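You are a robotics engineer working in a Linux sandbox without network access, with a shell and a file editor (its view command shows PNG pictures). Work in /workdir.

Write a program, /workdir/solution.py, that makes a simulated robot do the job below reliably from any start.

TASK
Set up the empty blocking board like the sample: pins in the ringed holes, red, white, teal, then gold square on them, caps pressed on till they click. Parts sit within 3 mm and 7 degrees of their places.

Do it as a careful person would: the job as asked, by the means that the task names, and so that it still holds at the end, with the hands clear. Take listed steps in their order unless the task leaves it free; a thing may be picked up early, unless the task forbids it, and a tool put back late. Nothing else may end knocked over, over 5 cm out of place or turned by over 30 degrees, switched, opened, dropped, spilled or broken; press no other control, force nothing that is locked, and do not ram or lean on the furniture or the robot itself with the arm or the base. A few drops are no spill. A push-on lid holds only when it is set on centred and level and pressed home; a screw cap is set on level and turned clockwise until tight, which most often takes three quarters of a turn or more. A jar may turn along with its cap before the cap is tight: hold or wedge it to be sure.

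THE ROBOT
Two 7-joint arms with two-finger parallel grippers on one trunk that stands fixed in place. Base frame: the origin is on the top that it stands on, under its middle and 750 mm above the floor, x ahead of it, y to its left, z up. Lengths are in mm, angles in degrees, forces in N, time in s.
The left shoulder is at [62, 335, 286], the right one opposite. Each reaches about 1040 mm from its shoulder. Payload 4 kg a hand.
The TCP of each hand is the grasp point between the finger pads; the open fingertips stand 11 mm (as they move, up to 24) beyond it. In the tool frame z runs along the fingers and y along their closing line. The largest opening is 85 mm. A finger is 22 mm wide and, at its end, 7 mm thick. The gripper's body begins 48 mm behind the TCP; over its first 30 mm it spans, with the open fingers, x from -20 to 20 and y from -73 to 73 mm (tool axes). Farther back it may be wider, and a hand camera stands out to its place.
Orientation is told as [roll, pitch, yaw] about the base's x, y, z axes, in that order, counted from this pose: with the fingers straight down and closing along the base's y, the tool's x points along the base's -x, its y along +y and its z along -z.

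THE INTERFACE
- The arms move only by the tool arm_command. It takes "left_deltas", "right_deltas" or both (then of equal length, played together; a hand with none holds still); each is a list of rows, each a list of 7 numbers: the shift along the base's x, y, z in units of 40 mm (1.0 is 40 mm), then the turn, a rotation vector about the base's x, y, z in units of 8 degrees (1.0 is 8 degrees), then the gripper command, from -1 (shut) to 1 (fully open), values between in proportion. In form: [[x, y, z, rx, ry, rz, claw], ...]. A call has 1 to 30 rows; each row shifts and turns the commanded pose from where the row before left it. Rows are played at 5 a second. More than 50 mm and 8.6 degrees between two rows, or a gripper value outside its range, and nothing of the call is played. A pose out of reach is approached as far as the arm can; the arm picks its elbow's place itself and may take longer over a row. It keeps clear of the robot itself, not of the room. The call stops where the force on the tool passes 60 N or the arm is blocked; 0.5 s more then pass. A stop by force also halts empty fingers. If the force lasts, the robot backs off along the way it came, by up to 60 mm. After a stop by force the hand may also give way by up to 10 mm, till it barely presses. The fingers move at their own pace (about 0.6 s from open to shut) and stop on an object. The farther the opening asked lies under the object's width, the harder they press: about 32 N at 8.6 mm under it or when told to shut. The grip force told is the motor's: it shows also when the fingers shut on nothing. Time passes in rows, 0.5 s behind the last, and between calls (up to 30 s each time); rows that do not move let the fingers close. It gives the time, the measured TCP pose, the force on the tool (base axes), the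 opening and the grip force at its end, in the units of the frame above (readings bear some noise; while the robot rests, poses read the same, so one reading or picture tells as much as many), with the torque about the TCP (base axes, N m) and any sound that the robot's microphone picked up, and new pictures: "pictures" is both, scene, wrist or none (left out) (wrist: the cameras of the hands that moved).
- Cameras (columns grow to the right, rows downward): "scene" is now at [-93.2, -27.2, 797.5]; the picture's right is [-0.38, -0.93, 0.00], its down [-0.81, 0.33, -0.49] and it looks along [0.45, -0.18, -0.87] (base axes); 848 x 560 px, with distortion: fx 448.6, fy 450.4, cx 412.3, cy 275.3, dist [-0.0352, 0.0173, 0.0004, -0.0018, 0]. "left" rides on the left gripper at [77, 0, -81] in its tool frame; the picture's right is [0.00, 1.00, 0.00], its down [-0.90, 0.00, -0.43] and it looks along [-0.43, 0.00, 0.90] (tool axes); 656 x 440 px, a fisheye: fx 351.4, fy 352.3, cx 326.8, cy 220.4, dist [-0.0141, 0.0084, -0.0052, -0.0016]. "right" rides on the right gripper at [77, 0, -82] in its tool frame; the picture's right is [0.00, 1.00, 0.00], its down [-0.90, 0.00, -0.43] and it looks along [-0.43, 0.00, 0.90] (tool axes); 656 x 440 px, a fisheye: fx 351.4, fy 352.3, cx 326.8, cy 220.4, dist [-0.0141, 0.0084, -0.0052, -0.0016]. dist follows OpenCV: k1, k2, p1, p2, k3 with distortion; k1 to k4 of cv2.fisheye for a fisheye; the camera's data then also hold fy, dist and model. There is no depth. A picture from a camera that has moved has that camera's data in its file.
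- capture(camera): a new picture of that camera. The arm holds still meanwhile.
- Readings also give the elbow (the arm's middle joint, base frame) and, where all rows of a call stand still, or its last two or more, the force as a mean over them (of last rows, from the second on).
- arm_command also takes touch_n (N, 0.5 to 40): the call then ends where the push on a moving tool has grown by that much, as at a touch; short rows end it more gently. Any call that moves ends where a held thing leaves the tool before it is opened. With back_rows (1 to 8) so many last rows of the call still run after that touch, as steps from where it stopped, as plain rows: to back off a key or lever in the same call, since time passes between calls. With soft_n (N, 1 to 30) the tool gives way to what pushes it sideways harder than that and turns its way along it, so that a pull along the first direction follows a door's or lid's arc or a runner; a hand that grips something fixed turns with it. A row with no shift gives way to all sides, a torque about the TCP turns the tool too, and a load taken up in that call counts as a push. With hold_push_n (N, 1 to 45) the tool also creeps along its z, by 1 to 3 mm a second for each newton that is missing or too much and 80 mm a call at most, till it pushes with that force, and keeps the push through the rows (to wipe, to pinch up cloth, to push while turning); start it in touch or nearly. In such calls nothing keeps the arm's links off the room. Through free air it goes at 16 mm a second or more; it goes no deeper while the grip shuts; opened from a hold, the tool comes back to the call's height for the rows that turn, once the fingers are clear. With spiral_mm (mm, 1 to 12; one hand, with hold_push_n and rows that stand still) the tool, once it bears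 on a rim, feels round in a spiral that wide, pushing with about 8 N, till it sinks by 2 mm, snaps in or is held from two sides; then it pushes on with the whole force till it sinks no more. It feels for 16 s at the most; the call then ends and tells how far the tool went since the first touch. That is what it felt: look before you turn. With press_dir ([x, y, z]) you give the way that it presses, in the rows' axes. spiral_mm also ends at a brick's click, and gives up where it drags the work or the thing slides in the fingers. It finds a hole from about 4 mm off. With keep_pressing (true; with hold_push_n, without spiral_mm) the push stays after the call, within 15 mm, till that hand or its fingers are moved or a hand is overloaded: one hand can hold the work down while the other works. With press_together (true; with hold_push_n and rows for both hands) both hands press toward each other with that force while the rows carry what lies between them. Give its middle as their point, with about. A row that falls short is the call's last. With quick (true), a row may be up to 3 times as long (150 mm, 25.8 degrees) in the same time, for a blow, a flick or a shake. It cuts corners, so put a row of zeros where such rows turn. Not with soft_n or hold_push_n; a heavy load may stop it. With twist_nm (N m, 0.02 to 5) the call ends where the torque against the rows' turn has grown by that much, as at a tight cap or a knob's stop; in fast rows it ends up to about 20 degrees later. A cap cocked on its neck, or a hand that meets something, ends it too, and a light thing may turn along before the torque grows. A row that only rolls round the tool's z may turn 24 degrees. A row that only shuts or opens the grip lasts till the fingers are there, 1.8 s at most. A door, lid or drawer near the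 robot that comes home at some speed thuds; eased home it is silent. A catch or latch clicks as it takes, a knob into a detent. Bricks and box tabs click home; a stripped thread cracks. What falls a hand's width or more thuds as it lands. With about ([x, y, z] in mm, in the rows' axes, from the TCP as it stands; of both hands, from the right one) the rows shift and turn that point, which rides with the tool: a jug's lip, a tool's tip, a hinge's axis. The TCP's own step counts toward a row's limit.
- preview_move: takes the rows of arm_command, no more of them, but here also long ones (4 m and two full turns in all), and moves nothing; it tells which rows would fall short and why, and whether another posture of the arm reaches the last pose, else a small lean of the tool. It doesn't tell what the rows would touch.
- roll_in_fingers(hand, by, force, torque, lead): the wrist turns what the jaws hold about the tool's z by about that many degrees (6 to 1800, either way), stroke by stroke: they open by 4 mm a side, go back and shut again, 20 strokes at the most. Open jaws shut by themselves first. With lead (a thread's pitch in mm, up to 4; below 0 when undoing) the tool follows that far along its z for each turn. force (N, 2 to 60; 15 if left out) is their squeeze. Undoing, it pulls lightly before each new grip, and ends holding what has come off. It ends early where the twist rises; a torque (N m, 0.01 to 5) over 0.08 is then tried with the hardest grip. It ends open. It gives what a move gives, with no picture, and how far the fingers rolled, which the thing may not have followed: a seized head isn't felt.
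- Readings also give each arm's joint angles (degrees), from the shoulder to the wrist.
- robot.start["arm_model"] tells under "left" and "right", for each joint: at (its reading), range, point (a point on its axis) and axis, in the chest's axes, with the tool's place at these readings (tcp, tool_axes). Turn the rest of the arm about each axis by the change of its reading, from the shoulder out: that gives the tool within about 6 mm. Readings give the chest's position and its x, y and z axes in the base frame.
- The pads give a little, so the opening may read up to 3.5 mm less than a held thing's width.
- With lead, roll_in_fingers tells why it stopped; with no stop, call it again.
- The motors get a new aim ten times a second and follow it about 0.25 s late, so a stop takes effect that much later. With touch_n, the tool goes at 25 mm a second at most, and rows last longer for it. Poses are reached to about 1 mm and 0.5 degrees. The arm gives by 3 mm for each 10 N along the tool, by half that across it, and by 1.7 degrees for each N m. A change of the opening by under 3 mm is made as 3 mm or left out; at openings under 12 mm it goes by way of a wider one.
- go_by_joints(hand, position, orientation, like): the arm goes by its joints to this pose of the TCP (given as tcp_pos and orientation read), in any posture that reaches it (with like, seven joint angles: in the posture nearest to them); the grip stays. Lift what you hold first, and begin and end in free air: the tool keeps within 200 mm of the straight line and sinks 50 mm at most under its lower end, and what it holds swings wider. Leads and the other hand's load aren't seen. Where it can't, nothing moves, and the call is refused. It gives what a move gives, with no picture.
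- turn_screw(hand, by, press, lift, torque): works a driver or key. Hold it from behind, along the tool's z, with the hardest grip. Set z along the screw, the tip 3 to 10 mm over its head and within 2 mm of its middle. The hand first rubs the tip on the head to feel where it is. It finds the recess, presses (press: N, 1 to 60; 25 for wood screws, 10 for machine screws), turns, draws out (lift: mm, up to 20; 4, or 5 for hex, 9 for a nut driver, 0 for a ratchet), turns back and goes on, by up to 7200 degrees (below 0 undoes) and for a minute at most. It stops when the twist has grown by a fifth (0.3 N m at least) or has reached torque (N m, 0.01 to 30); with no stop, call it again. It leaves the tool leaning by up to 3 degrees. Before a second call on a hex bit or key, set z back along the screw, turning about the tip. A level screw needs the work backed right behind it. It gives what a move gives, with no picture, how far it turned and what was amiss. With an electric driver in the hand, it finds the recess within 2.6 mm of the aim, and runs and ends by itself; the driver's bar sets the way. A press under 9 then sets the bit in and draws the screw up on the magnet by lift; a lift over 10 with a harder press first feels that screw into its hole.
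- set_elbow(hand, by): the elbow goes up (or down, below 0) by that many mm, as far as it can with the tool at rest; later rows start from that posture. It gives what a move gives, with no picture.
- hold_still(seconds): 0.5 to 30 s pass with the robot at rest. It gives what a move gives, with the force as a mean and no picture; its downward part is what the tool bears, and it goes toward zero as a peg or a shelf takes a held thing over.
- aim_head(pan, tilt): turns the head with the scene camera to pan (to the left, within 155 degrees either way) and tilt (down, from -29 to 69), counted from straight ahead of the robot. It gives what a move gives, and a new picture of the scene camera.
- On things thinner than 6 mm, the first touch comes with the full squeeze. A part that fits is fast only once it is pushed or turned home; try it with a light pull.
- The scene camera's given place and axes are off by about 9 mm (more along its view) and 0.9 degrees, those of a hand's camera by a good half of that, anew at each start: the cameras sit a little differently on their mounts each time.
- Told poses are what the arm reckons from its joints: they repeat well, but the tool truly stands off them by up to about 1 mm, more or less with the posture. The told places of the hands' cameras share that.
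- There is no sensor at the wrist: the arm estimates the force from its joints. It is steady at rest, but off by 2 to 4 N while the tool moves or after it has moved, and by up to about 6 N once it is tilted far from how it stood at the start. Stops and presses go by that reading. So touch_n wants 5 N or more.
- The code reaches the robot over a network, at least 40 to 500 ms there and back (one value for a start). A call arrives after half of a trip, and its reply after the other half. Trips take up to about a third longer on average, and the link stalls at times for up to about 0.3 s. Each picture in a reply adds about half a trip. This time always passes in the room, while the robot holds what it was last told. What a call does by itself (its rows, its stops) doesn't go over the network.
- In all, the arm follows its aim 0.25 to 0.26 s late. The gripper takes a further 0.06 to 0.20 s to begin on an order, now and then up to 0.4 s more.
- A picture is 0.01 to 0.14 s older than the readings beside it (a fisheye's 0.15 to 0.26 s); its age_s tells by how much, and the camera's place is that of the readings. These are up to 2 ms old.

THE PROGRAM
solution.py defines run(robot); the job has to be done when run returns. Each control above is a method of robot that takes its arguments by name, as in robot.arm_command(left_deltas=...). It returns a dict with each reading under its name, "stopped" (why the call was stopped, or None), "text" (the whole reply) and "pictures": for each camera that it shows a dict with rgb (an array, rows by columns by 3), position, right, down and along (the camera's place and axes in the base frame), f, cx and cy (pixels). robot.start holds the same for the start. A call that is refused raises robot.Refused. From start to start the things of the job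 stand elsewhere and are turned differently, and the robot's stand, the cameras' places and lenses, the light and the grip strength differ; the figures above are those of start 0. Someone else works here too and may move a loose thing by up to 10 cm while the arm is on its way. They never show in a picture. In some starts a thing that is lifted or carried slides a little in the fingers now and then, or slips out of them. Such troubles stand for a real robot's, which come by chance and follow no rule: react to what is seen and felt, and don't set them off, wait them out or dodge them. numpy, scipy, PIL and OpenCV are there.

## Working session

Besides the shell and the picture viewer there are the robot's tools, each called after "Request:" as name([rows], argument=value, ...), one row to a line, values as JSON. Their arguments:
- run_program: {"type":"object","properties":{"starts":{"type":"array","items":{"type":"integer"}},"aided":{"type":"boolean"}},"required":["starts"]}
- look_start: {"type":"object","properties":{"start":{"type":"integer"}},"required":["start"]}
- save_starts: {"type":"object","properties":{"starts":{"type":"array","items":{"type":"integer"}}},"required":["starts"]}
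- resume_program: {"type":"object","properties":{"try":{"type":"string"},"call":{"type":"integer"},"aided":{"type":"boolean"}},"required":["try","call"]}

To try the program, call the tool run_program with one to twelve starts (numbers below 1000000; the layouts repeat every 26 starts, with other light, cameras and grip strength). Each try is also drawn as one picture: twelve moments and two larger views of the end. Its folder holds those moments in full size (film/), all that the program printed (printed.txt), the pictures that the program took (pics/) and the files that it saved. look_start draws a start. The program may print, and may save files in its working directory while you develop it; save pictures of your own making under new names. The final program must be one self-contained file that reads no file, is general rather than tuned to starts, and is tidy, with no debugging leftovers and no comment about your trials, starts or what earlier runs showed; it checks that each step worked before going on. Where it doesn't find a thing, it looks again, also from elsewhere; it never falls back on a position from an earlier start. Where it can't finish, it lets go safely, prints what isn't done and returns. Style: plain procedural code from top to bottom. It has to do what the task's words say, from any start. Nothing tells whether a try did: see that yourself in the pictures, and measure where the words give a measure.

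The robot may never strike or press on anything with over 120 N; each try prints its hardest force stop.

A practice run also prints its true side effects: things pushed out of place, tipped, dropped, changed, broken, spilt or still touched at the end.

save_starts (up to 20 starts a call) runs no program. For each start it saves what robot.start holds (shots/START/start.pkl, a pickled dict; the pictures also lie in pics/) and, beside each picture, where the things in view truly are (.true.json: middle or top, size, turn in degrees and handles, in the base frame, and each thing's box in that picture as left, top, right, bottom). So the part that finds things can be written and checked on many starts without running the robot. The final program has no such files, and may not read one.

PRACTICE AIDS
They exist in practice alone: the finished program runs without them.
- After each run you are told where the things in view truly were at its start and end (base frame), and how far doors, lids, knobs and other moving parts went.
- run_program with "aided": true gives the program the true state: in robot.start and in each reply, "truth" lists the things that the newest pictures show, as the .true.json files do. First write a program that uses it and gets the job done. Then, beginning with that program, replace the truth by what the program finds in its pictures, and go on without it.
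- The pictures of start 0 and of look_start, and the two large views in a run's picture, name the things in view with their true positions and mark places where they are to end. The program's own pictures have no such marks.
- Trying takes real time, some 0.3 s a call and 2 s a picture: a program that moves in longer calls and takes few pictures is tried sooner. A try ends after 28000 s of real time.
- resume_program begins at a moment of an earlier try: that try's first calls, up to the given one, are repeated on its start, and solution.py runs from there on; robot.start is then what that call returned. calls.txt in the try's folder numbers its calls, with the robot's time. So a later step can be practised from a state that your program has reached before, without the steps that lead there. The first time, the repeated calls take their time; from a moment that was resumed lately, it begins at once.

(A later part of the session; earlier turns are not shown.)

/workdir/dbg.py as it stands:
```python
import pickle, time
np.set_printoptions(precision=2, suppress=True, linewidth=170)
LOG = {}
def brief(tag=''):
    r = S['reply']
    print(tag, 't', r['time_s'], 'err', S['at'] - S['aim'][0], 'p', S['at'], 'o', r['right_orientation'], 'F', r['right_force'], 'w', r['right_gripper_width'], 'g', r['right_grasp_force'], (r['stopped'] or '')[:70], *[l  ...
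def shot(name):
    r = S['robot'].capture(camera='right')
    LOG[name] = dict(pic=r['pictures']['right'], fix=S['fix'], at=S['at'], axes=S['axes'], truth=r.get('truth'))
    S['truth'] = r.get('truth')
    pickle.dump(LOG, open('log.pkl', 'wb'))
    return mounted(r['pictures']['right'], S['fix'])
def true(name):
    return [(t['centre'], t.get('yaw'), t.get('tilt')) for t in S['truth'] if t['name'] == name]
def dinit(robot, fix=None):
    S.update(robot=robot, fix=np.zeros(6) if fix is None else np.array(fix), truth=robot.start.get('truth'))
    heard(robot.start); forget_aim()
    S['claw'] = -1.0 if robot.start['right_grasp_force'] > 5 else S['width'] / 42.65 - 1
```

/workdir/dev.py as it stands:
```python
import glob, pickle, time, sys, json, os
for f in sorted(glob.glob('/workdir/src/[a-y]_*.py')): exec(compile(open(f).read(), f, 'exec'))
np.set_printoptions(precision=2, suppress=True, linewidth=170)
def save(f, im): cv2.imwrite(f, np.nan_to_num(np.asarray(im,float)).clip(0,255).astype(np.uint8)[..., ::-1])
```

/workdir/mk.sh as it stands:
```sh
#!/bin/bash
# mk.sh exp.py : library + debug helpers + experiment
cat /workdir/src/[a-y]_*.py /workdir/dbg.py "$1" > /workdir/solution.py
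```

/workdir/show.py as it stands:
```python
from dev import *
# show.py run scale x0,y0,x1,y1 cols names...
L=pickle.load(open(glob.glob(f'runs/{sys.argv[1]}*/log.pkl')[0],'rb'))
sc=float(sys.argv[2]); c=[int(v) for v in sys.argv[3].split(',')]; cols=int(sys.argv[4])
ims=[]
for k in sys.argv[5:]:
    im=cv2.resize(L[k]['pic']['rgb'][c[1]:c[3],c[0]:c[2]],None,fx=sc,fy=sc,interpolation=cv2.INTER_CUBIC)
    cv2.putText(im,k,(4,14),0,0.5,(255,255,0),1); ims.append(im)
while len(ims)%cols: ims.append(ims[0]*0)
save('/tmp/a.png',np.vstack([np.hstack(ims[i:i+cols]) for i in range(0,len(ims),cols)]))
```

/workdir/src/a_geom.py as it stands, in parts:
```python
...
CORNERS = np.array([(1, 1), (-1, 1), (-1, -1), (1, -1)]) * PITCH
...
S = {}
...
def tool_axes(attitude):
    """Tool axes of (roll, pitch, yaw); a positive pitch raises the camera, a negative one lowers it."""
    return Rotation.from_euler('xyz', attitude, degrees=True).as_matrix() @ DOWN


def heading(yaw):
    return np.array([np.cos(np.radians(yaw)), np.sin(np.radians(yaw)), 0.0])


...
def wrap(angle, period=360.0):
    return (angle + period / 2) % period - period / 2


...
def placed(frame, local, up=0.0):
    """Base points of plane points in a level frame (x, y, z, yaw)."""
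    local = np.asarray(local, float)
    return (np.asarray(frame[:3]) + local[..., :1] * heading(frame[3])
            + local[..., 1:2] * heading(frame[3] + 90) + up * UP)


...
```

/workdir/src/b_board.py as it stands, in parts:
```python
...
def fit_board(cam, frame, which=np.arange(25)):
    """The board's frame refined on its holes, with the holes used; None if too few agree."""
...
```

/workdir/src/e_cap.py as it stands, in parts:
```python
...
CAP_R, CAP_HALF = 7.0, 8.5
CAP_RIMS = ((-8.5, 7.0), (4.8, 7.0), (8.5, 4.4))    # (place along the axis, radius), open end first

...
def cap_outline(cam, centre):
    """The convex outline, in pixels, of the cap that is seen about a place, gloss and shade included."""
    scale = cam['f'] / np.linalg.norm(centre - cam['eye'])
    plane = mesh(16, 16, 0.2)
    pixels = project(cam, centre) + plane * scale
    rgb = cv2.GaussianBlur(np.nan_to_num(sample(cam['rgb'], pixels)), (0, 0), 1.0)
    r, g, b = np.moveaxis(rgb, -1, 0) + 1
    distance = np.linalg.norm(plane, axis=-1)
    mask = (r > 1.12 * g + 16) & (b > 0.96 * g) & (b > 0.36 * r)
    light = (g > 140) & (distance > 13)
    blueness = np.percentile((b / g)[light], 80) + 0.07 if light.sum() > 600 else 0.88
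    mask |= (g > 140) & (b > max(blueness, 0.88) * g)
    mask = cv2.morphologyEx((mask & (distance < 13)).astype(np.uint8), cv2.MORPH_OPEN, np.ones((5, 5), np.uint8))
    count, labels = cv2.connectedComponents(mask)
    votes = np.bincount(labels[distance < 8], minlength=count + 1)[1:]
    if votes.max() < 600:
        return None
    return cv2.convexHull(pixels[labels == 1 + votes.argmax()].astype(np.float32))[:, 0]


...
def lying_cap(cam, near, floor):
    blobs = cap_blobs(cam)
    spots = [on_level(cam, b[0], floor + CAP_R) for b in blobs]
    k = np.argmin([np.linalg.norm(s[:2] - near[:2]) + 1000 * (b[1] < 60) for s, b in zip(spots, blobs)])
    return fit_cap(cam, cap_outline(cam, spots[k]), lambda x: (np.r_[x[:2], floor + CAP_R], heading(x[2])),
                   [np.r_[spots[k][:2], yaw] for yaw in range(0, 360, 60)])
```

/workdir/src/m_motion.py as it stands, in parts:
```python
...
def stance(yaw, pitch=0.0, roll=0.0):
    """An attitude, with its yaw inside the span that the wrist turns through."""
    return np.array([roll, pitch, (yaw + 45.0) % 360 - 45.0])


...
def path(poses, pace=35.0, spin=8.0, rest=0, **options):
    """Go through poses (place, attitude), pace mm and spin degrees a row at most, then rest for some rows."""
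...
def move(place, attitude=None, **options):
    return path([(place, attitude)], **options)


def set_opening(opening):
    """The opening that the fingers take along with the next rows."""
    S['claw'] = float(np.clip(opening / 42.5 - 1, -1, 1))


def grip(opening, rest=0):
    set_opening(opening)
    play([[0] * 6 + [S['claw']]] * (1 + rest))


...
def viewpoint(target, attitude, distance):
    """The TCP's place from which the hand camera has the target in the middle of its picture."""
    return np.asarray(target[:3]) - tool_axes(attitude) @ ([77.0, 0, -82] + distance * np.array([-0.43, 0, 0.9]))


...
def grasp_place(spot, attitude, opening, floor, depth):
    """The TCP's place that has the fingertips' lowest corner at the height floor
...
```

View /tmp/a.png

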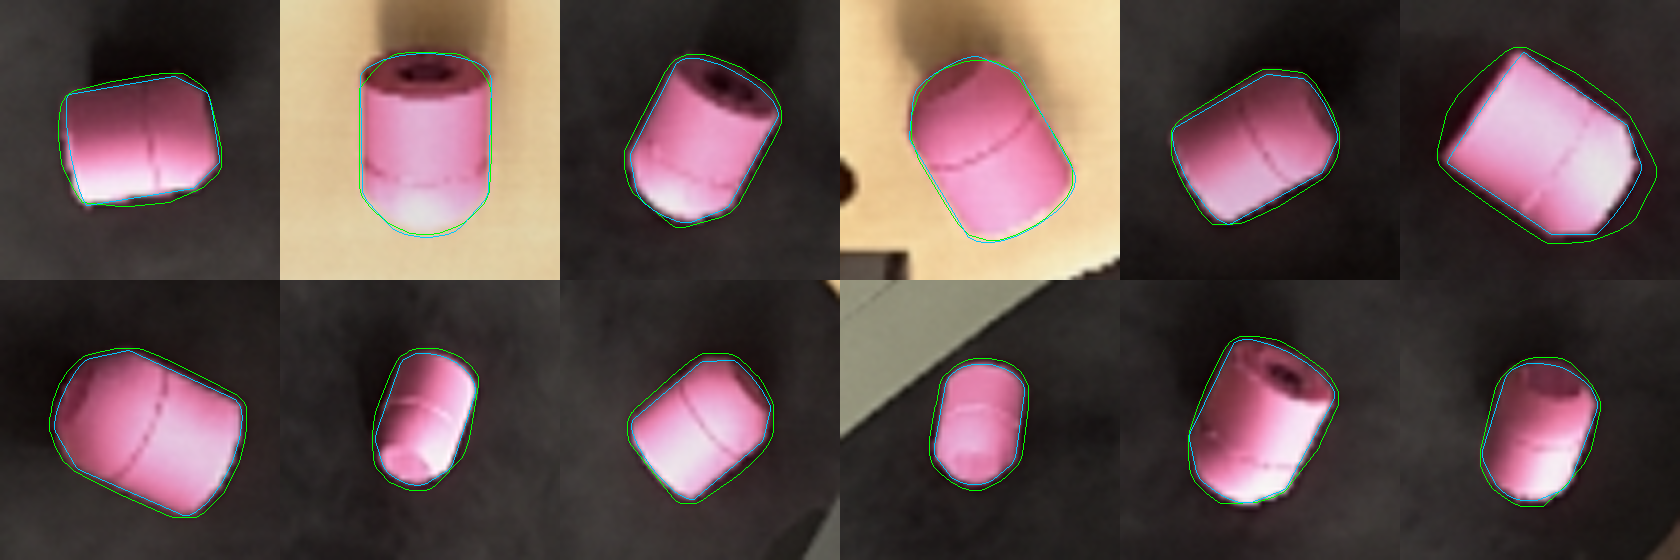

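```bash
cd /workdir; python3 - <<'E'
s=open('/workdir/src/e_cap.py').read()
s=s.replace("""    mask = (r > 1.12 * g + 16) & (b > 0.96 * g) & (b > 0.36 * r)
""","""    mask = (r > 1.12 * g + 16) & (b > 0.96 * g) & (b > 0.36 * r)
    mask &= r - g > 0.42 * ndimage.maximum_filter(r - g, 11)
""").replace("(4.8, 7.0), (8.5, 4.4)","(5.0, 7.0), (8.5, 4.5)")
open('/workdir/src/e_cap.py','w').write(s)
E
sed -i '/^for a in (3.5/,$d' t5.py; python3 t5.py
cat > e3.py <<'E'
def run(robot):
    dinit(robot,[2.54,-0.44,-10.46,-0.56,0.1,0.43])
    board=np.array([412.8,-201.5,22,47.8]); rack=np.array([530.6,-36.7,20,13.5])
    for k,(c,off,w) in enumerate([((510,-177,220),0,12.5),((501,-289,95),1.5,0),((272,-143,243),-2.5,12.5)]):
        c=np.array(c,float); set_opening(24)
        yaw=(c[2]-30)%180+30; A=stance(yaw); flip=abs(wrap(yaw-c[2]))>90
        g=grasp_place(c[:2]-1.5*heading(c[2])[:2],A,14,2,5)
        path([([*S['at'][:2],120],None),([*g[:2],120],A),(g+[0,0,15],A)],rest=2); move(g,pace=6,touch_n=8); grip(w); brief('grip')
        D=rack[3]+270; A=stance(D-180*flip)
        path([([*g[:2],115],None),([*rack[:2],115],A),([*rack[:2],g[2]+26],A)],rest=2)
        move([*rack[:2],g[2]+18],pace=2,touch_n=5); brief('set'); grip(24); 
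        A=stance(D-180,15); path([(S['at']+[0,0,25],None),(viewpoint(np.r_[rack[:2],27],A,130),A)],rest=3)
        cam=shot('rack%d'%k); f=lying_cap(cam,rack,20); print(f[0][0],[round(float(x[1]),2) for x in f]); c=f[0][0]
        A=stance(c[2]-180,-45); g=grasp_place(c,A,14,21,6)
        move(g+[0,0,20],A,rest=2); move(g,pace=6,touch_n=8); shot('pre%d'%k); grip(w); brief('grip')
        rel=(np.r_[c[:2],27]-S['at'])@S['axes']; print(rel)
        A=stance(120,45)
        pin=placed(board,CORNERS[[2,3,1][k]]); p=np.r_[pin[:2],70+8.5+6]-tool_axes(A)@rel
        path([(g+[0,0,80],None),(p+[0,0,25],A),(p,A)],rest=3); brief('hover'); cam=shot('hover%d'%k); r=fit_board(cam,board)
        if r: board=r[0]; print(board,len(r[1]))
        pin=placed(board,CORNERS[[2,3,1][k]])+off*heading(120); p=np.r_[pin[:2],0]-tool_axes(A)@rel
        move(p+[0,0,82],rest=1)
        for z,n in ((69,6),(66,12),(63,20),(60,30)):
            st=move(p+[0,0,z],pace=1.5,touch_n=n); print(round((S['at']-p)[2],1),end=' '); brief('z%d'%z)
            if 'click' in S['reply']['text']: print([kv for kv in S['reply'].items() if 'click' in str(kv[1]) and kv[0]!='text']); break
            if (S['at']-p)[2]>76.5: break
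        shot('in%d'%k); grip(24); move(S['at']+[0,0,40]); shot('after%d'%k); print(true('pin cap'),true('blocking board'))
E
./mk.sh e3.py
```

```text
cap0 [ 510.33 -177.51  221.2     0.2 ] 1.0 [0.34, 0.34, 0.53, 0.53, 1.36, 1.39]
rack0 [530.31 -38.33 103.76  -0.17] 1.0 [0.29, 0.29, 0.32, 0.33, 1.4, 1.44]
cap1 [ 502.   -288.25   95.2     0.44] 0.0 [0.2, 0.2, 0.48, 0.48, 1.53, 1.54]
rack1 [531.5  -35.99 283.09  -0.21] -1.0 [0.15, 0.15, 0.51, 0.51, 1.52, 1.56]
cap2 [ 272.76 -142.67  244.97    0.35] 2.0 [0.25, 0.25, 0.56, 0.56, 1.56, 1.61]
c50 [ 256.08 -187.86   53.96    0.73] 2.0 [0.48, 0.48, 0.48, 0.85, 0.85, 0.85]
c50 [ 272.34 -142.95  243.23    0.21] 0.0 [0.19, 0.19, 0.19, 0.56, 0.56, 0.56]
v10 [ 254.82 -189.11   55.18    0.76] 3.0 [0.27, 0.27, 0.27, 0.53, 0.53, 1.49]
v10 [ 509.82 -177.15  223.02    0.45] 3.0 [0.25, 0.25, 0.61, 0.61, 1.4, 1.53]
v10 [ 501.94 -288.07   93.82    0.52] -1.0 [0.21, 0.21, 0.21, 0.34, 0.34, 0.34]
cap_open [ 256.2  -188.91   51.68    0.27] -0.0 [0.24, 0.24, 0.61, 0.61, 0.61, 1.73]
cap_open [ 272.51 -143.09  243.32    0.42] 0.0 [0.33, 0.33, 0.33, 0.36, 0.36, 0.36]
```

Request:
resume_program(try="runs/007_start0", call=164, aided=true)

```text
start 0: the program ran to its end; ended at 321 s after 67 calls; force stops 0; side effects: none; picture: runs/009_start0/film.png
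truly, at the start (base frame, mm): blocking board middle [412.0, -201.0, 11.0], turned -132.0 degrees; blocking pin middle [465.0, -52.0, 36.0], turned 13.0 degrees; blocking pin middle [509.0, -42.0, 36.0], turned 13.0 degrees; blocking pin middle [553.0, -31.0, 36.0], turned 13.0 degrees; blocking pin middle [596.0, -21.0, 36.0], turned 13.0 degrees; granny square middle [245.0, -388.0, 19.0], turned 50.0 degrees; granny square middle [372.0, -377.0, 19.0], turned 50.0 degrees; granny square middle [314.0, -446.0, 19.0], turned 50.0 degrees; granny square middle [303.0, -319.0, 19.0], turned 50.0 degrees; pin cap middle [510.0, -177.0, 7.0], turned -140.0 degrees; pin cap middle [272.0, -143.0, 7.0], turned -117.0 degrees; pin cap middle [255.0, -189.0, 7.0], turned 52.0 degrees; pin cap middle [501.0, -289.0, 7.0], turned 95.0 degrees; pin rack middle [531.0, -36.0, 10.0], turned 13.0 degrees; drying stand middle [308.0, -383.0, 8.0], turned 50.0 degrees; rubber stamp middle [382.0, 28.0, 39.0], turned 45.0 degrees
truly, at the end (base frame, mm): blocking board middle [412.0, -201.0, 11.0], turned -132.0 degrees; blocking pin middle [412.0, -175.0, 38.0], turned 13.0 degrees; blocking pin middle [386.0, -203.0, 38.0], turned 13.0 degrees; blocking pin middle [414.0, -229.0, 38.0], turned 13.0 degrees; blocking pin middle [439.0, -201.0, 38.0], turned 13.0 degrees; granny square middle [413.0, -201.0, 25.0], turned 137.0 degrees; granny square middle [413.0, -202.0, 31.0], turned 47.0 degrees; granny square middle [413.0, -202.0, 37.0], turned 138.0 degrees; granny square middle [414.0, -202.0, 43.0], turned 138.0 degrees; pin cap middle [414.0, -229.0, 70.0], turned 97.0 degrees; pin cap middle [387.0, -203.0, 70.0], turned 96.0 degrees; pin cap middle [255.0,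 -189.0, 7.0], turned 52.0 degrees; pin cap middle [461.0, -126.0, 7.0], turned 113.0 degrees; zero key middle [260.0, -72.0, 25.0], slid to -0.0 (shut 0.0, open 2.0); count key middle [232.0, -100.0, 25.0], slid to -0.0 (shut 0.0, open 2.0); row counter middle [233.0, -78.0, 12.0], turned 45.0 degrees
truly, parts that move: zero key slides from 0 (shut) to 2 (open) mm: -0 at the start, -0 to -0 on the way, -0 at the end; count key slides from 0 (shut) to 2 (open) mm: -0 at the start, -0 to -0 on the way, -0 at the end; kitchen scale tare button slides from 0 (shut) to 2 (open) mm: -0 at the start, -0 to -0 on the way, -0 at the end; press lever turns from 0 (shut) to 65 (open) degrees: -0 at the start, -0 to -0 on the way, -0 at the end
, 0.8, 1.1] w 13.3 g 2.9 
61.1 z60 t 245.8 err [ 0.46 -0.05  1.13] p [ 404.7 -212.1   70.8] o [0.2, 45.2, 120.3] F [1.4, 0.8, 1.5] w 12.9 g 1.6 
[([415.0, -228.0, 70.0], 98.0, 2), ([272.0, -143.0, 7.0], -117.0, 90), ([255.0, -189.0, 7.0], 52.0, 90), ([501.0, -289.0, 7.0], 95.0, 90)] [([412.0, -201.0, 11.0], -132.0, 0)]
grip t 253.9 err [0.47 0.29 0.21] p [ 501.6 -290.2   26.7] o [0.0, 0.1, 95.1] F [-1.6, 1.5, 1.1] w 11.6 g 31.8 
set t 262.9 err [-0.4   0.2   1.31] p [530.2 -36.5  45.8] o [-0.1, -0.1, -76.5] F [-2.5, -0.2, 3.8] w 11.6 g 31.6 
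[525.97 -39.52 282.55  -0.29] [0.17, 0.17, 0.6, 0.6, 1.3, 1.33]
grip t 275.7 err [-0.14 -0.17  0.41] p [527.9 -49.   46.5] o [0.4, -45.1, 102.3] F [0.9, 0.9, 2.0] w 11.6 g 31.8 
[ 6.99 -0.27 20.61]
hover t 280.1 err [ 0.34 -0.05  0.04] p [ 429.9 -183.3   94.2] o [-0.4, 45.0, 119.7] F [-1.4, 0.1, -2.3] w 13.6 g 32.0 
[ 412.47 -201.6    22.29   47.85] 6
78.2 z69 t 283.4 err [1.44 0.1  0.  ] p [ 430.  -182.1   87.8] o [-0.4, 45.0, 119.7] F [0.0, 1.2, -0.2] w 13.6 g 31.9 stopped in row 6 (right hand): the force on the tool changed by as muc
[([414.0, -229.0, 70.0], 97.0, 1), ([272.0, -143.0, 7.0], -117.0, 90), ([255.0, -189.0, 7.0], 52.0, 90), ([461.0, -126.0, 7.0], 113.0, 90)] [([412.0, -201.0, 11.0], -132.0, 0)]
grip t 293.1 err [-0.18  0.06  0.11] p [ 272.5 -141.6   26.6] o [0.1, 0.0, 63.0] F [-1.0, 0.2, 0.1] w 13.6 g 2.5 
set t 298.2 err [0.4  0.6  0.51] p [531.  -36.1  45. ] o [0.1, 0.0, 103.5] F [-1.4, 0.8, 3.2] w 13.3 g 1.7 
[531.2  -37.27 283.04  -0.25] [0.16, 0.16, 0.61, 0.61, 1.36, 1.39]
grip t 307.2 err [ 0.25 -0.04 -0.49] p [533.6 -46.6  45.6] o [0.1, -45.1, 102.8] F [0.5, 1.5, 3.6] w 13.3 g 2.5 
[ 6.38  0.24 19.95]
hover t 311.6 err [-0.2  -0.12 -0.12] p [ 376.2 -186.9   93.9] o [0.1, 45.1, 120.0] F [-0.9, 1.0, -2.3] w 13.6 g 3.9 
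[ 412.6  -201.57   21.87   47.9 ] 7
69.8 z69 t 315.4 err [-0.22 -0.05  0.8 ] p [ 377.7 -188.9   79.4] o [0.1, 45.2, 120.0] F [-0.6, 1.3, -0.1] w 13.6 g 3.2 
67.5 z66 t 316.5 err [-0.22 -0.05  1.5 ] p [ 377.7 -188.9   77.1] o [0.1, 45.3, 120.0] F [-0.4, 1.6, 2.1] w 13.6 g 3.9 
64.2 z63 t 317.5 err [-0.02 -0.05  1.2 ] p [ 377.9 -188.9   73.8] o [0.1, 45.2, 120.0] F [-0.2, 0.7, 2.1] w 13.3 g 2.3 
61.3 z60 t 318.6 err [-0.12  0.35  1.3 ] p [ 377.8 -188.5   70.9] o [0.1, 45.2, 120.0] F [0.1, 2.0, -0.4] w 12.9 g 1.9 
[([414.0, -229.0, 70.0], 97.0, 1), ([387.0, -203.0, 70.0], 96.0, 2), ([255.0, -189.0, 7.0], 52.0, 90), ([461.0, -126.0, 7.0], 113.0, 90)] [([412.0, -201.0, 11.0], -132.0, 0)]
```

```bash
cd /workdir; head -c -2300 $(ls -d runs/* | tail -1)/printed.txt | cut -c1-300; python3 show.py 009 1.5 190,170,460,420 4 pre0 hover0 in0 after0 hover1 in1 hover2 in2
```

```text
grip t 220.8 err [ 0.05  0.34 -0.39] p [ 511.2 -175.7   26.1] o [0.0, 0.3, 39.8] F [-1.1, 1.5, 0.6] w 13.6 g 3.1 
set t 225.8 err [0.4  0.3  0.81] p [531.  -36.4  45.3] o [-0.1, -0.1, 103.5] F [-1.7, 0.4, 2.9] w 13.6 g 3.6 
[532.39 -37.72 282.88  -0.23] [0.16, 0.16, 0.61, 0.61, 1.37, 1.4]
grip t 234.5 err [-0.21 -0.18 -0.39] p [534.3 -47.2  45.7] o [0.0, -45.0, 102.8] F [-0.4, 1.0, 4.3] w 13.3 g 2.3 
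[ 6.39 -0.24 20.06]
hover t 238.9 err [-0.09 -0.14 -0.1 ] p [ 404.4 -212.5   94. ] o [0.3, 45.1, 120.3] F [-0.8, 2.2, -1.4] w 13.6 g 3.3 
[ 412.49 -201.29   21.86   47.78] 5
69.8 z69 t 242.7 err [ 0.56 -0.25  0.83] p [ 404.8 -212.3   79.5] o [0.3, 45.2, 120.3] F [-0.4, 0.7, 0.9] w 13.6 g 4.1 
67.5 z66 t 243.7 err [ 0.66 -0.35  1.53] p [ 404.9 -212.4   77.2] o [0.3, 45.3, 120.3] F [-0.2, 0.5, 1.7] w 13.6 g 3.3 
64.1 z63 t 244.7 err [ 0.46 -0.85  1.13] p [ 404.7 -212.9   73.8] o [0.3, 45.3, 120.3] F [0.3, 0.8, 1.1] w 13.3 g 2.9 
61.1 z60 t 245.8 err [ 0.46 -0.05  1.13] p [ 404.7 -212.1   70.8] o [0.2, 45.2, 120.3] F [1.4, 0.8, 1.5] w 12.9 g 1.6 
[([415.0, -228.0, 70.0], 98.0, 2), ([272.0, -143.0, 7.0
```

View /tmp/a.png

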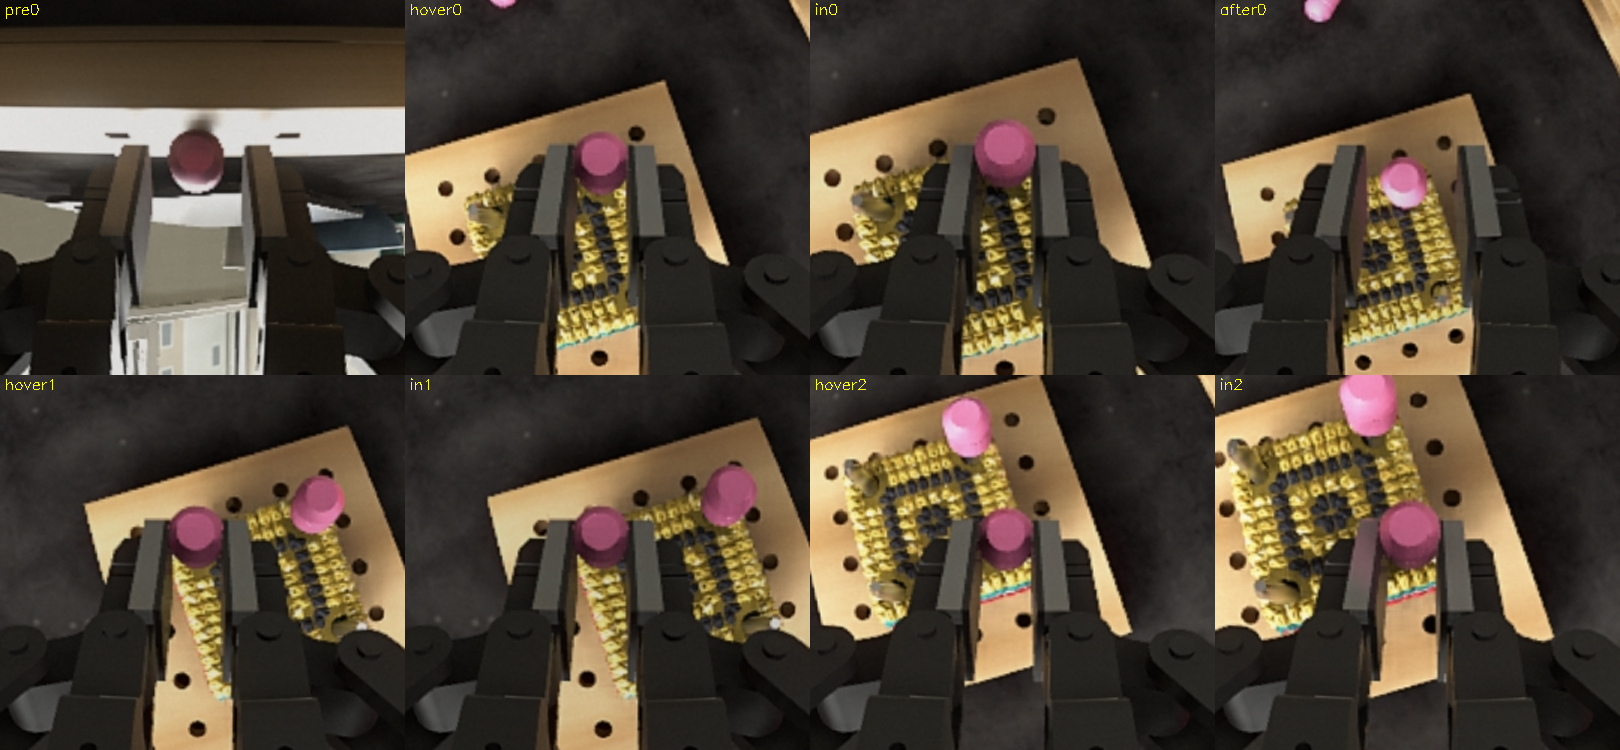

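```bash
cd /workdir && ls -la . src runs && cat src/a_geom.py src/b_board.py src/c_rack.py
```

```text
.:
total 120
drwxr-xr-x  7 agent agent  4096 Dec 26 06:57 .
drwxr-xr-x 22 root  root   4096 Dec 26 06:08 ..
-rw-r--r--  1 agent agent  1211 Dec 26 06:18 cam0.py
-rw-r--r--  1 agent agent  1135 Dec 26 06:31 dbg.py
-rw-r--r--  1 agent agent   309 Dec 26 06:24 dev.py
-rw-r--r--  1 agent agent  1377 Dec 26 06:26 e1.py
-rw-r--r--  1 agent agent  1610 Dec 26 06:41 e2.py
-rw-r--r--  1 agent agent  2101 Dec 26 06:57 e3.py
-rw-r--r--  1 agent agent  1866 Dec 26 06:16 lib0.py
-rwxr-xr-x  1 agent agent   138 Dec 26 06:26 mk.sh
-rw-r--r--  1 agent agent   779 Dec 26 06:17 mont.py
drwxr-xr-x  2 agent agent  4096 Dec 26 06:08 pics
drwxr-xr-x  9 agent agent  4096 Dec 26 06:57 runs
drwxr-xr-x 28 agent agent  4096 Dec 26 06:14 shots
-rw-r--r--  1 agent agent   556 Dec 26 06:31 show.py
-rw-r--r--  1 agent agent 28369 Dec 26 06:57 solution.py
drwxr-xr-x  2 agent agent  4096 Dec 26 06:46 src
drwxr-xr-x  3 agent agent  4096 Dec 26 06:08 start0
-rw-r--r--  1 agent agent   820 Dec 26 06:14 summ.py
-rw-r--r--  1 agent agent   790 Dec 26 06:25 t1.py
-rw-r--r--  1 agent agent   377 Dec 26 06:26 t2.py
-rw-r--r--  1 agent agent   491 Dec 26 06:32 t3.py
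-rw-r--r--  1 agent agent   511 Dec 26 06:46 t4.py
-rw-r--r--  1 agent agent  1308 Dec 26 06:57 t5.py

runs:
total 36
drwxr-xr-x 9 agent agent 4096 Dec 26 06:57 .
drwxr-xr-x 7 agent agent 4096 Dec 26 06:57 ..
drwxr-xr-x 4 agent agent 4096 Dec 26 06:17 003_start0
drwxr-xr-x 4 agent agent 4096 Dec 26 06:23 004_start0
drwxr-xr-x 4 agent agent 4096 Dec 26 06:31 005_start0
drwxr-xr-x 4 agent agent 4096 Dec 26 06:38 006_start0
drwxr-xr-x 4 agent agent 4096 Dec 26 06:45 007_start0
drwxr-xr-x 4 agent agent 4096 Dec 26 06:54 008_start0
drwxr-xr-x 4 agent agent 4096 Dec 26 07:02 009_start0

src:
total 48
drwxr-xr-x 2 agent agent 4096 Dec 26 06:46 .
drwxr-xr-x 7 agent agent 4096 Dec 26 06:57 ..
-rw-r--r-- 1 agent agent 5540 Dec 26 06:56 a_geom.py
-rw-r--r-- 1 agent agent 4793 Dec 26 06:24 b_board.py
-rw-r--r-- 1 agent agent 3053 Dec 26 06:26 c_rack.py
-rw-r--r-- 1 agent agent 4099 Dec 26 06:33 d_square.py
-rw-r--r-- 1 agent agent 3541 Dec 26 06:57 e_cap.py
-rw-r--r-- 1 agent agent 4107 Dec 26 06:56 m_motion.py
"""Set up the blocking board: four pins, four granny squares, four caps."""
import cv2
import numpy as np
from scipy import ndimage
from scipy.optimize import least_squares
from scipy.spatial.transform import Rotation

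# Sizes of the parts, in mm.
BOARD_TOP, BOARD_HALF, PITCH, HOLE_R = 22.0, 55.0, 19.0, 3.2
GRID = np.array([(i, j) for i in range(-2, 3) for j in range(-2, 3)]) * PITCH
CORNERS = np.array([(1, 1), (-1, 1), (-1, -1), (1, -1)]) * PITCH

DOWN = np.diag([-1.0, 1.0, -1.0])
UP = np.array([0.0, 0.0, 1.0])
S = {}


# ---------------------------------------------------------------- geometry

def turn(vector):
    """Rotation matrix of a rotation vector in degrees."""
    return Rotation.from_rotvec(np.radians(vector)).as_matrix()


def turn_between(start, end):
    return np.degrees(Rotation.from_matrix(end @ start.T).as_rotvec())


def tool_axes(attitude):
    """Tool axes of (roll, pitch, yaw); a positive pitch raises the camera, a negative one lowers it."""
    return Rotation.from_euler('xyz', attitude, degrees=True).as_matrix() @ DOWN


def heading(yaw):
    return np.array([np.cos(np.radians(yaw)), np.sin(np.radians(yaw)), 0.0])


def bearing(vector):
    return np.degrees(np.arctan2(vector[1], vector[0]))


def wrap(angle, period=360.0):
    return (angle + period / 2) % period - period / 2


def unit(vector):
    return vector / np.linalg.norm(vector, axis=-1, keepdims=True)


def placed(frame, local, up=0.0):
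    """Base points of plane points in a level frame (x, y, z, yaw)."""
    local = np.asarray(local, float)
    return (np.asarray(frame[:3]) + local[..., :1] * heading(frame[3])
            + local[..., 1:2] * heading(frame[3] + 90) + up * UP)


def mesh(half_u, half_v, step):
    u, v = np.meshgrid(np.arange(-half_u, half_u + 1e-6, step), np.arange(-half_v, half_v + 1e-6, step))
    return np.stack([u, v], -1)


def circle(count):
    a = np.arange(count) * 2 * np.pi / count
    return np.stack([np.cos(a), np.sin(a)], -1)


# ----------------------------------------------------------------- cameras

def mounted(picture, fix):
    """The picture's camera, with the error of its mount (shift, turn) taken out."""
    axes = np.array([picture['right'], picture['down'], picture['along']], float)
    u, _, vt = np.linalg.svd(axes)
    axes = u @ vt
    return dict(picture, eye=picture['position'] + fix[:3] @ axes, axes=turn(fix[3:]) @ axes, told=picture)


def project(cam, points):
    q = (points - cam['eye']) @ cam['axes'].T
    k = cam['dist']
    if cam['model'] == 'fisheye':
        r = np.hypot(q[..., 0], q[..., 1]) + 1e-9
        t = np.minimum(np.arctan2(r, q[..., 2]), 1.45)
        t2 = t * t
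        s = t * (1 + t2 * (k[0] + t2 * (k[1] + t2 * (k[2] + t2 * k[3])))) / r
        x, y = q[..., 0] * s, q[..., 1] * s
    else:
        depth = np.maximum(q[..., 2], 1.0)
        a, b = q[..., 0] / depth, q[..., 1] / depth
        r2 = np.minimum(a * a + b * b, 2.0)
        s = 1 + r2 * (k[0] + r2 * (k[1] + r2 * k[4]))
        x = a * s + 2 * k[2] * a * b + k[3] * (r2 + 2 * a * a)
        y = b * s + k[2] * (r2 + 2 * b * b) + 2 * k[3] * a * b
    return np.stack([cam['f'] * x + cam['cx'], cam['fy'] * y + cam['cy']], -1)


def rays(cam, pixels):
    """Unit directions, in the base frame, of pixels."""
    pixels = np.asarray(pixels, float)
    matrix = np.array([[cam['f'], 0, cam['cx']], [0, cam['fy'], cam['cy']], [0, 0, 1.0]])
    undo = cv2.fisheye.undistortPoints if cam['model'] == 'fisheye' else cv2.undistortPoints
    flat = undo(pixels.reshape(-1, 1, 2), matrix, np.asarray(cam['dist'], float)).reshape(-1, 2)
    return unit(np.c_[flat, np.ones(len(flat))] @ cam['axes']).reshape(pixels.shape[:-1] + (3,))


def on_level(cam, pixels, z):
    d = rays(cam, pixels)
    return cam['eye'] + d * ((z - cam['eye'][2]) / np.minimum(d[..., 2:], -1e-3))


def sample(image, pixels):
    """Image values at pixel positions; NaN outside the picture."""
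    flat = pixels.reshape(-1, 2).astype(np.float32)
    count = len(flat)
    flat = np.vstack([flat, np.zeros((-count % 512, 2), np.float32)]).reshape(-1, 512, 2)
    values = cv2.remap(np.asarray(image, np.float32), flat, None, cv2.INTER_LINEAR,
                       borderMode=cv2.BORDER_CONSTANT, borderValue=(np.nan,) * 4)
    return values.reshape((-1,) + image.shape[2:])[:count].reshape(pixels.shape[:-1] + image.shape[2:])


def colours_at(cam, points):
    return sample(cam['rgb'], project(cam, points))


def disc_mean(image, outer, inner=-1.0):
    n = int(np.ceil(outer))
    r = np.linalg.norm(mesh(n, n, 1), axis=-1)
    kernel = ((r <= outer) & (r > inner)).astype(np.float32)
    return cv2.filter2D(image, -1, kernel / kernel.sum())


def peaks(score, least, apart):
    """Rows and columns of the local maxima above a level, the highest first."""
    top = (score >= ndimage.maximum_filter(score, apart)) & (score > least)
    rows, cols = np.nonzero(top)
    order = np.argsort(-score[rows, cols])
    return rows[order], cols[order]


def steepest(profiles, offsets):
    """Where along each profile (last axis) the value rises fastest, and how fast per mm."""
    slope = np.nan_to_num(np.gradient(profiles, offsets, axis=-1))
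    slope = np.maximum(ndimage.gaussian_filter1d(slope, 1.0, axis=-1), 0)
    best = slope.max(-1)
    near = np.abs(np.arange(len(offsets)) - slope.argmax(-1)[..., None]) <= 5
    weight = np.maximum(slope - 0.5 * best[..., None], 0) * near + 1e-9
    whole = np.isfinite(profiles).all(-1)
    return (weight * offsets).sum(-1) / weight.sum(-1), best * whole


# --------------------------------------------------------------- the board

def is_wood(rgb):
    r, g, b = np.moveaxis(np.nan_to_num(rgb), -1, 0)
    return (r > 70) & (g > 0.55 * r) & (g < 1.04 * r) & (b < 0.96 * g + 3) & (b > 0.2 * r)


def grid_guesses(cam, near, reach):
    """Frames of the hole grids seen within reach of a place, with their counts of holes."""
    step = 0.8
    spots = placed([near[0], near[1], BOARD_TOP, 0], mesh(reach + 50, reach + 50, step))
    red = np.nan_to_num(colours_at(cam, spots)[..., 0])
    around = -ndimage.maximum_filter(-cv2.GaussianBlur(red, (0, 0), 1.0), 1)
    ring = np.full_like(red, 255)
    for du, dv in circle(8) * 7.6 / step:
        ring = np.minimum(ring, ndimage.shift(around, (round(dv), round(du)), order=0))
    score = (ring - disc_mean(red, 2.4 / step)) / (ring + 25)
    rows, cols = peaks(score, 0.14, 11)
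    holes = spots[rows, cols, :2][:120] @ [1, 1j]
    lattice = GRID @ [1, 1j] / PITCH
    found = []
    gaps = holes[None] - holes[:, None]
    for i, j in zip(*np.nonzero((np.abs(np.abs(gaps) - PITCH) < 2.6) & (gaps.real > 0))):
        origin, pace = holes[i], gaps[i, j]
        for span in (2.6, 6.0):
            index = (holes - origin) / pace
            cell = np.round(index)
            good = (np.abs(index - cell) < 0.16) & (np.abs(cell) < span)
            origin, pace = np.linalg.lstsq(np.c_[np.ones(good.sum()), cell[good]], holes[good], rcond=None)[0]
            if abs(abs(pace) - PITCH) > 2.6:
                break
        else:
            offset = cell[good][None] - lattice[:, None]
            counts = (np.maximum(abs(offset.real), abs(offset.imag)) < 2.5).sum(1)
            for k in np.nonzero(counts >= max(counts.max(), 5))[0]:
                centre = origin + pace * lattice[k]
                frame = np.array([centre.real, centre.imag, BOARD_TOP, np.degrees(np.angle(pace))])
                frame[:3] = cam['eye'] + (frame[:3] - cam['eye']) * PITCH / abs(pace)
                wood = is_wood(colours_at(cam, placed(frame, mesh(48, 48, 12)))).mean()
                found.append((counts[k] + 4 * wood, frame))
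    found.sort(key=lambda item: -item[0])
    kept = []
    for count, frame in found:
        if all(np.linalg.norm(frame[:2] - other[:2]) > 90 for _, other in kept):
            kept.append((count, frame))
    return kept


def hole_centres(cam, frame, which):
    """Pixels of those holes of the grid whose round edge shows, and their indices."""
    spokes, radii = circle(24), np.arange(1.4, 5.2, 0.15)
    local = GRID[which, None, None] + spokes[:, None] * radii[:, None]
    profiles = sample(cam['rgb'][..., 0], project(cam, placed(frame, local)))
    radius, strength = steepest(profiles, radii)
    kept, centres = [], []
    for k, r, s, profile in zip(which, radius, strength, np.nan_to_num(profiles)):
        use = (s > 0.12 * profile[:, -1].max() + 3) & (profile[:, -1] > 0.55 * profile[:, -1].max())
        design = np.c_[spokes, np.ones(len(spokes))]
        for slack in (0.8, 0.45, 0.3):
            if use.sum() < 18:
                break
            fit = np.linalg.lstsq(design[use], r[use], rcond=None)[0]
            use &= np.abs(design @ fit - r) < slack
        else:
            if use.sum() >= 18 and abs(fit[2] - HOLE_R) < 0.7:
                kept.append(k)
                centres.append(GRID[k] + fit[:2])
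    return np.array(kept, int), project(cam, placed(frame, np.reshape(centres, (-1, 2))))


def fit_board(cam, frame, which=np.arange(25)):
    """The board's frame refined on its holes, with the holes used; None if too few agree."""
    for _ in range(3):
        kept, pixels = hole_centres(cam, frame, which)
        if len(kept) < 4:
            return None
        level = frame[2]
        fit = least_squares(lambda f: np.r_[(project(cam, placed(f, GRID[kept])) - pixels).ravel(),
                                            0.03 * (f[2] - level)], frame, loss='soft_l1', f_scale=0.5)
        frame = fit.x
    good = np.linalg.norm(fit.fun[:-1].reshape(-1, 2), axis=1) < 1.8
    if good.sum() < 4 or np.ptp(GRID[kept[good]], axis=0).min() == 0:
        return None
    return frame, kept[good], pixels[good]


def solve_mount(views):
    """The error of the hand camera's mount, from views (picture, frame, holes, pixels) of the board."""
    def misfit(x):
        out = [0.02 * x[:3], 0.2 * x[3:6], [2.0 * (x[8] - BOARD_TOP)]]
        for picture, frame, kept, pixels in views:
            board = np.r_[x[6:9], frame[3] + wrap(x[9] - frame[3], 90)]
            out.append((project(mounted(picture, x[:6]), placed(board, GRID[kept])) - pixels).ravel())
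        return np.concatenate(out)
    fit = least_squares(misfit, np.r_[np.zeros(6), views[0][1]])
    return fit.x[:6], fit.x[6:], np.sqrt(np.mean(fit.fun[7:] ** 2))


# ---------------------------------------------------------------- the rack

RACK_TOP, RACK_HALF = 20.0, np.array([90.0, 25.0])
SLOTS = np.array([(-67.5, 0), (-22.5, 0), (22.5, 0), (67.5, 0)])


def best_rectangle(mask, spots, half, yaws, band=8.0):
    """The frame whose rectangle the mask fills best and least spills out of, with that score."""
    step = np.linalg.norm(spots[0, 1] - spots[0, 0])
    size = np.ceil((np.linalg.norm(half) + 1.5 * band) / step) * step
    plane = mesh(size, size, step)
    best = (-1.0, None)
    for yaw in yaws:
        beyond = (np.abs(plane @ np.array([heading(yaw)[:2], heading(yaw + 90)[:2]]).T) - half).max(-1)
        inside, outside = beyond < 0, (beyond > 0.25 * band) & (beyond < 1.25 * band)
        kernel = inside / inside.sum() - outside / outside.sum()
        score = cv2.filter2D(mask.astype(np.float32), -1, kernel.astype(np.float32), borderType=cv2.BORDER_CONSTANT)
        at = np.unravel_index(score.argmax(), score.shape)
        if score[at] > best[0]:
            best = (float(score[at]), np.r_[spots[at], yaw])
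    return best


def fit_block(cam, frame, half):
    """The frame of a light block on the dark table, refined on its outline, and the share of it seen."""
    frame = np.array(frame, float)
    for reach in (9.0, 4.0, 2.0):
        offsets = np.linspace(-reach, reach, 41)
        edges = []
        for k in range(4):
            normal = np.round(circle(4)[k])
            depth, length = half[k % 2], half[1 - k % 2]
            along = np.arange(-length + 4, length - 3, 3.0)[:, None] * [-normal[1], normal[0]]
            faces = (cam['eye'] - placed(frame, normal * depth)) @ heading(frame[3] + 90 * k) > 0
            drop = -frame[2] if faces else 0.0
            local = along[:, None] + normal * (depth - offsets)[:, None]
            red = colours_at(cam, placed(frame, local, drop))[..., 0]
            shift, strength = steepest(np.sqrt(np.minimum(red, 170)), offsets)
            for point, strong in zip(placed(frame, along + normal * (depth - shift)[:, None], drop), strength):
                if strong > 0.35:
                    edges.append((point[0], point[1], k, depth))
        if len(edges) < 20:
            return frame, 0.0
        edges = np.array(edges)

        def misfit(x):
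            a = np.radians(x[2] + 90 * edges[:, 2])
            out = (edges[:, 0] - x[0]) * np.cos(a) + (edges[:, 1] - x[1]) * np.sin(a) - edges[:, 3] - x[3]
            return np.r_[out, x[3], 0.02 * (x[:2] - frame[:2])]
        fit = least_squares(misfit, [frame[0], frame[1], frame[3], 0.0], loss='cauchy', f_scale=0.1 * reach + 0.1)
        frame[[0, 1, 3]] = fit.x[:3]
    return frame, (np.abs(fit.fun[:-3]) < 0.8).sum() * 3.0 / (4 * np.sum(half) - 28)


def rack_guess(cam, near, reach):
    spots = placed([near[0], near[1], RACK_TOP, 0], mesh(reach + 100, reach + 100, 2.5))
    rgb = colours_at(cam, spots)
    return best_rectangle(is_wood(rgb) | (np.nan_to_num(rgb).min(-1) > 215), spots, RACK_HALF,
                          np.arange(0, 180, 4), 12.0)
```

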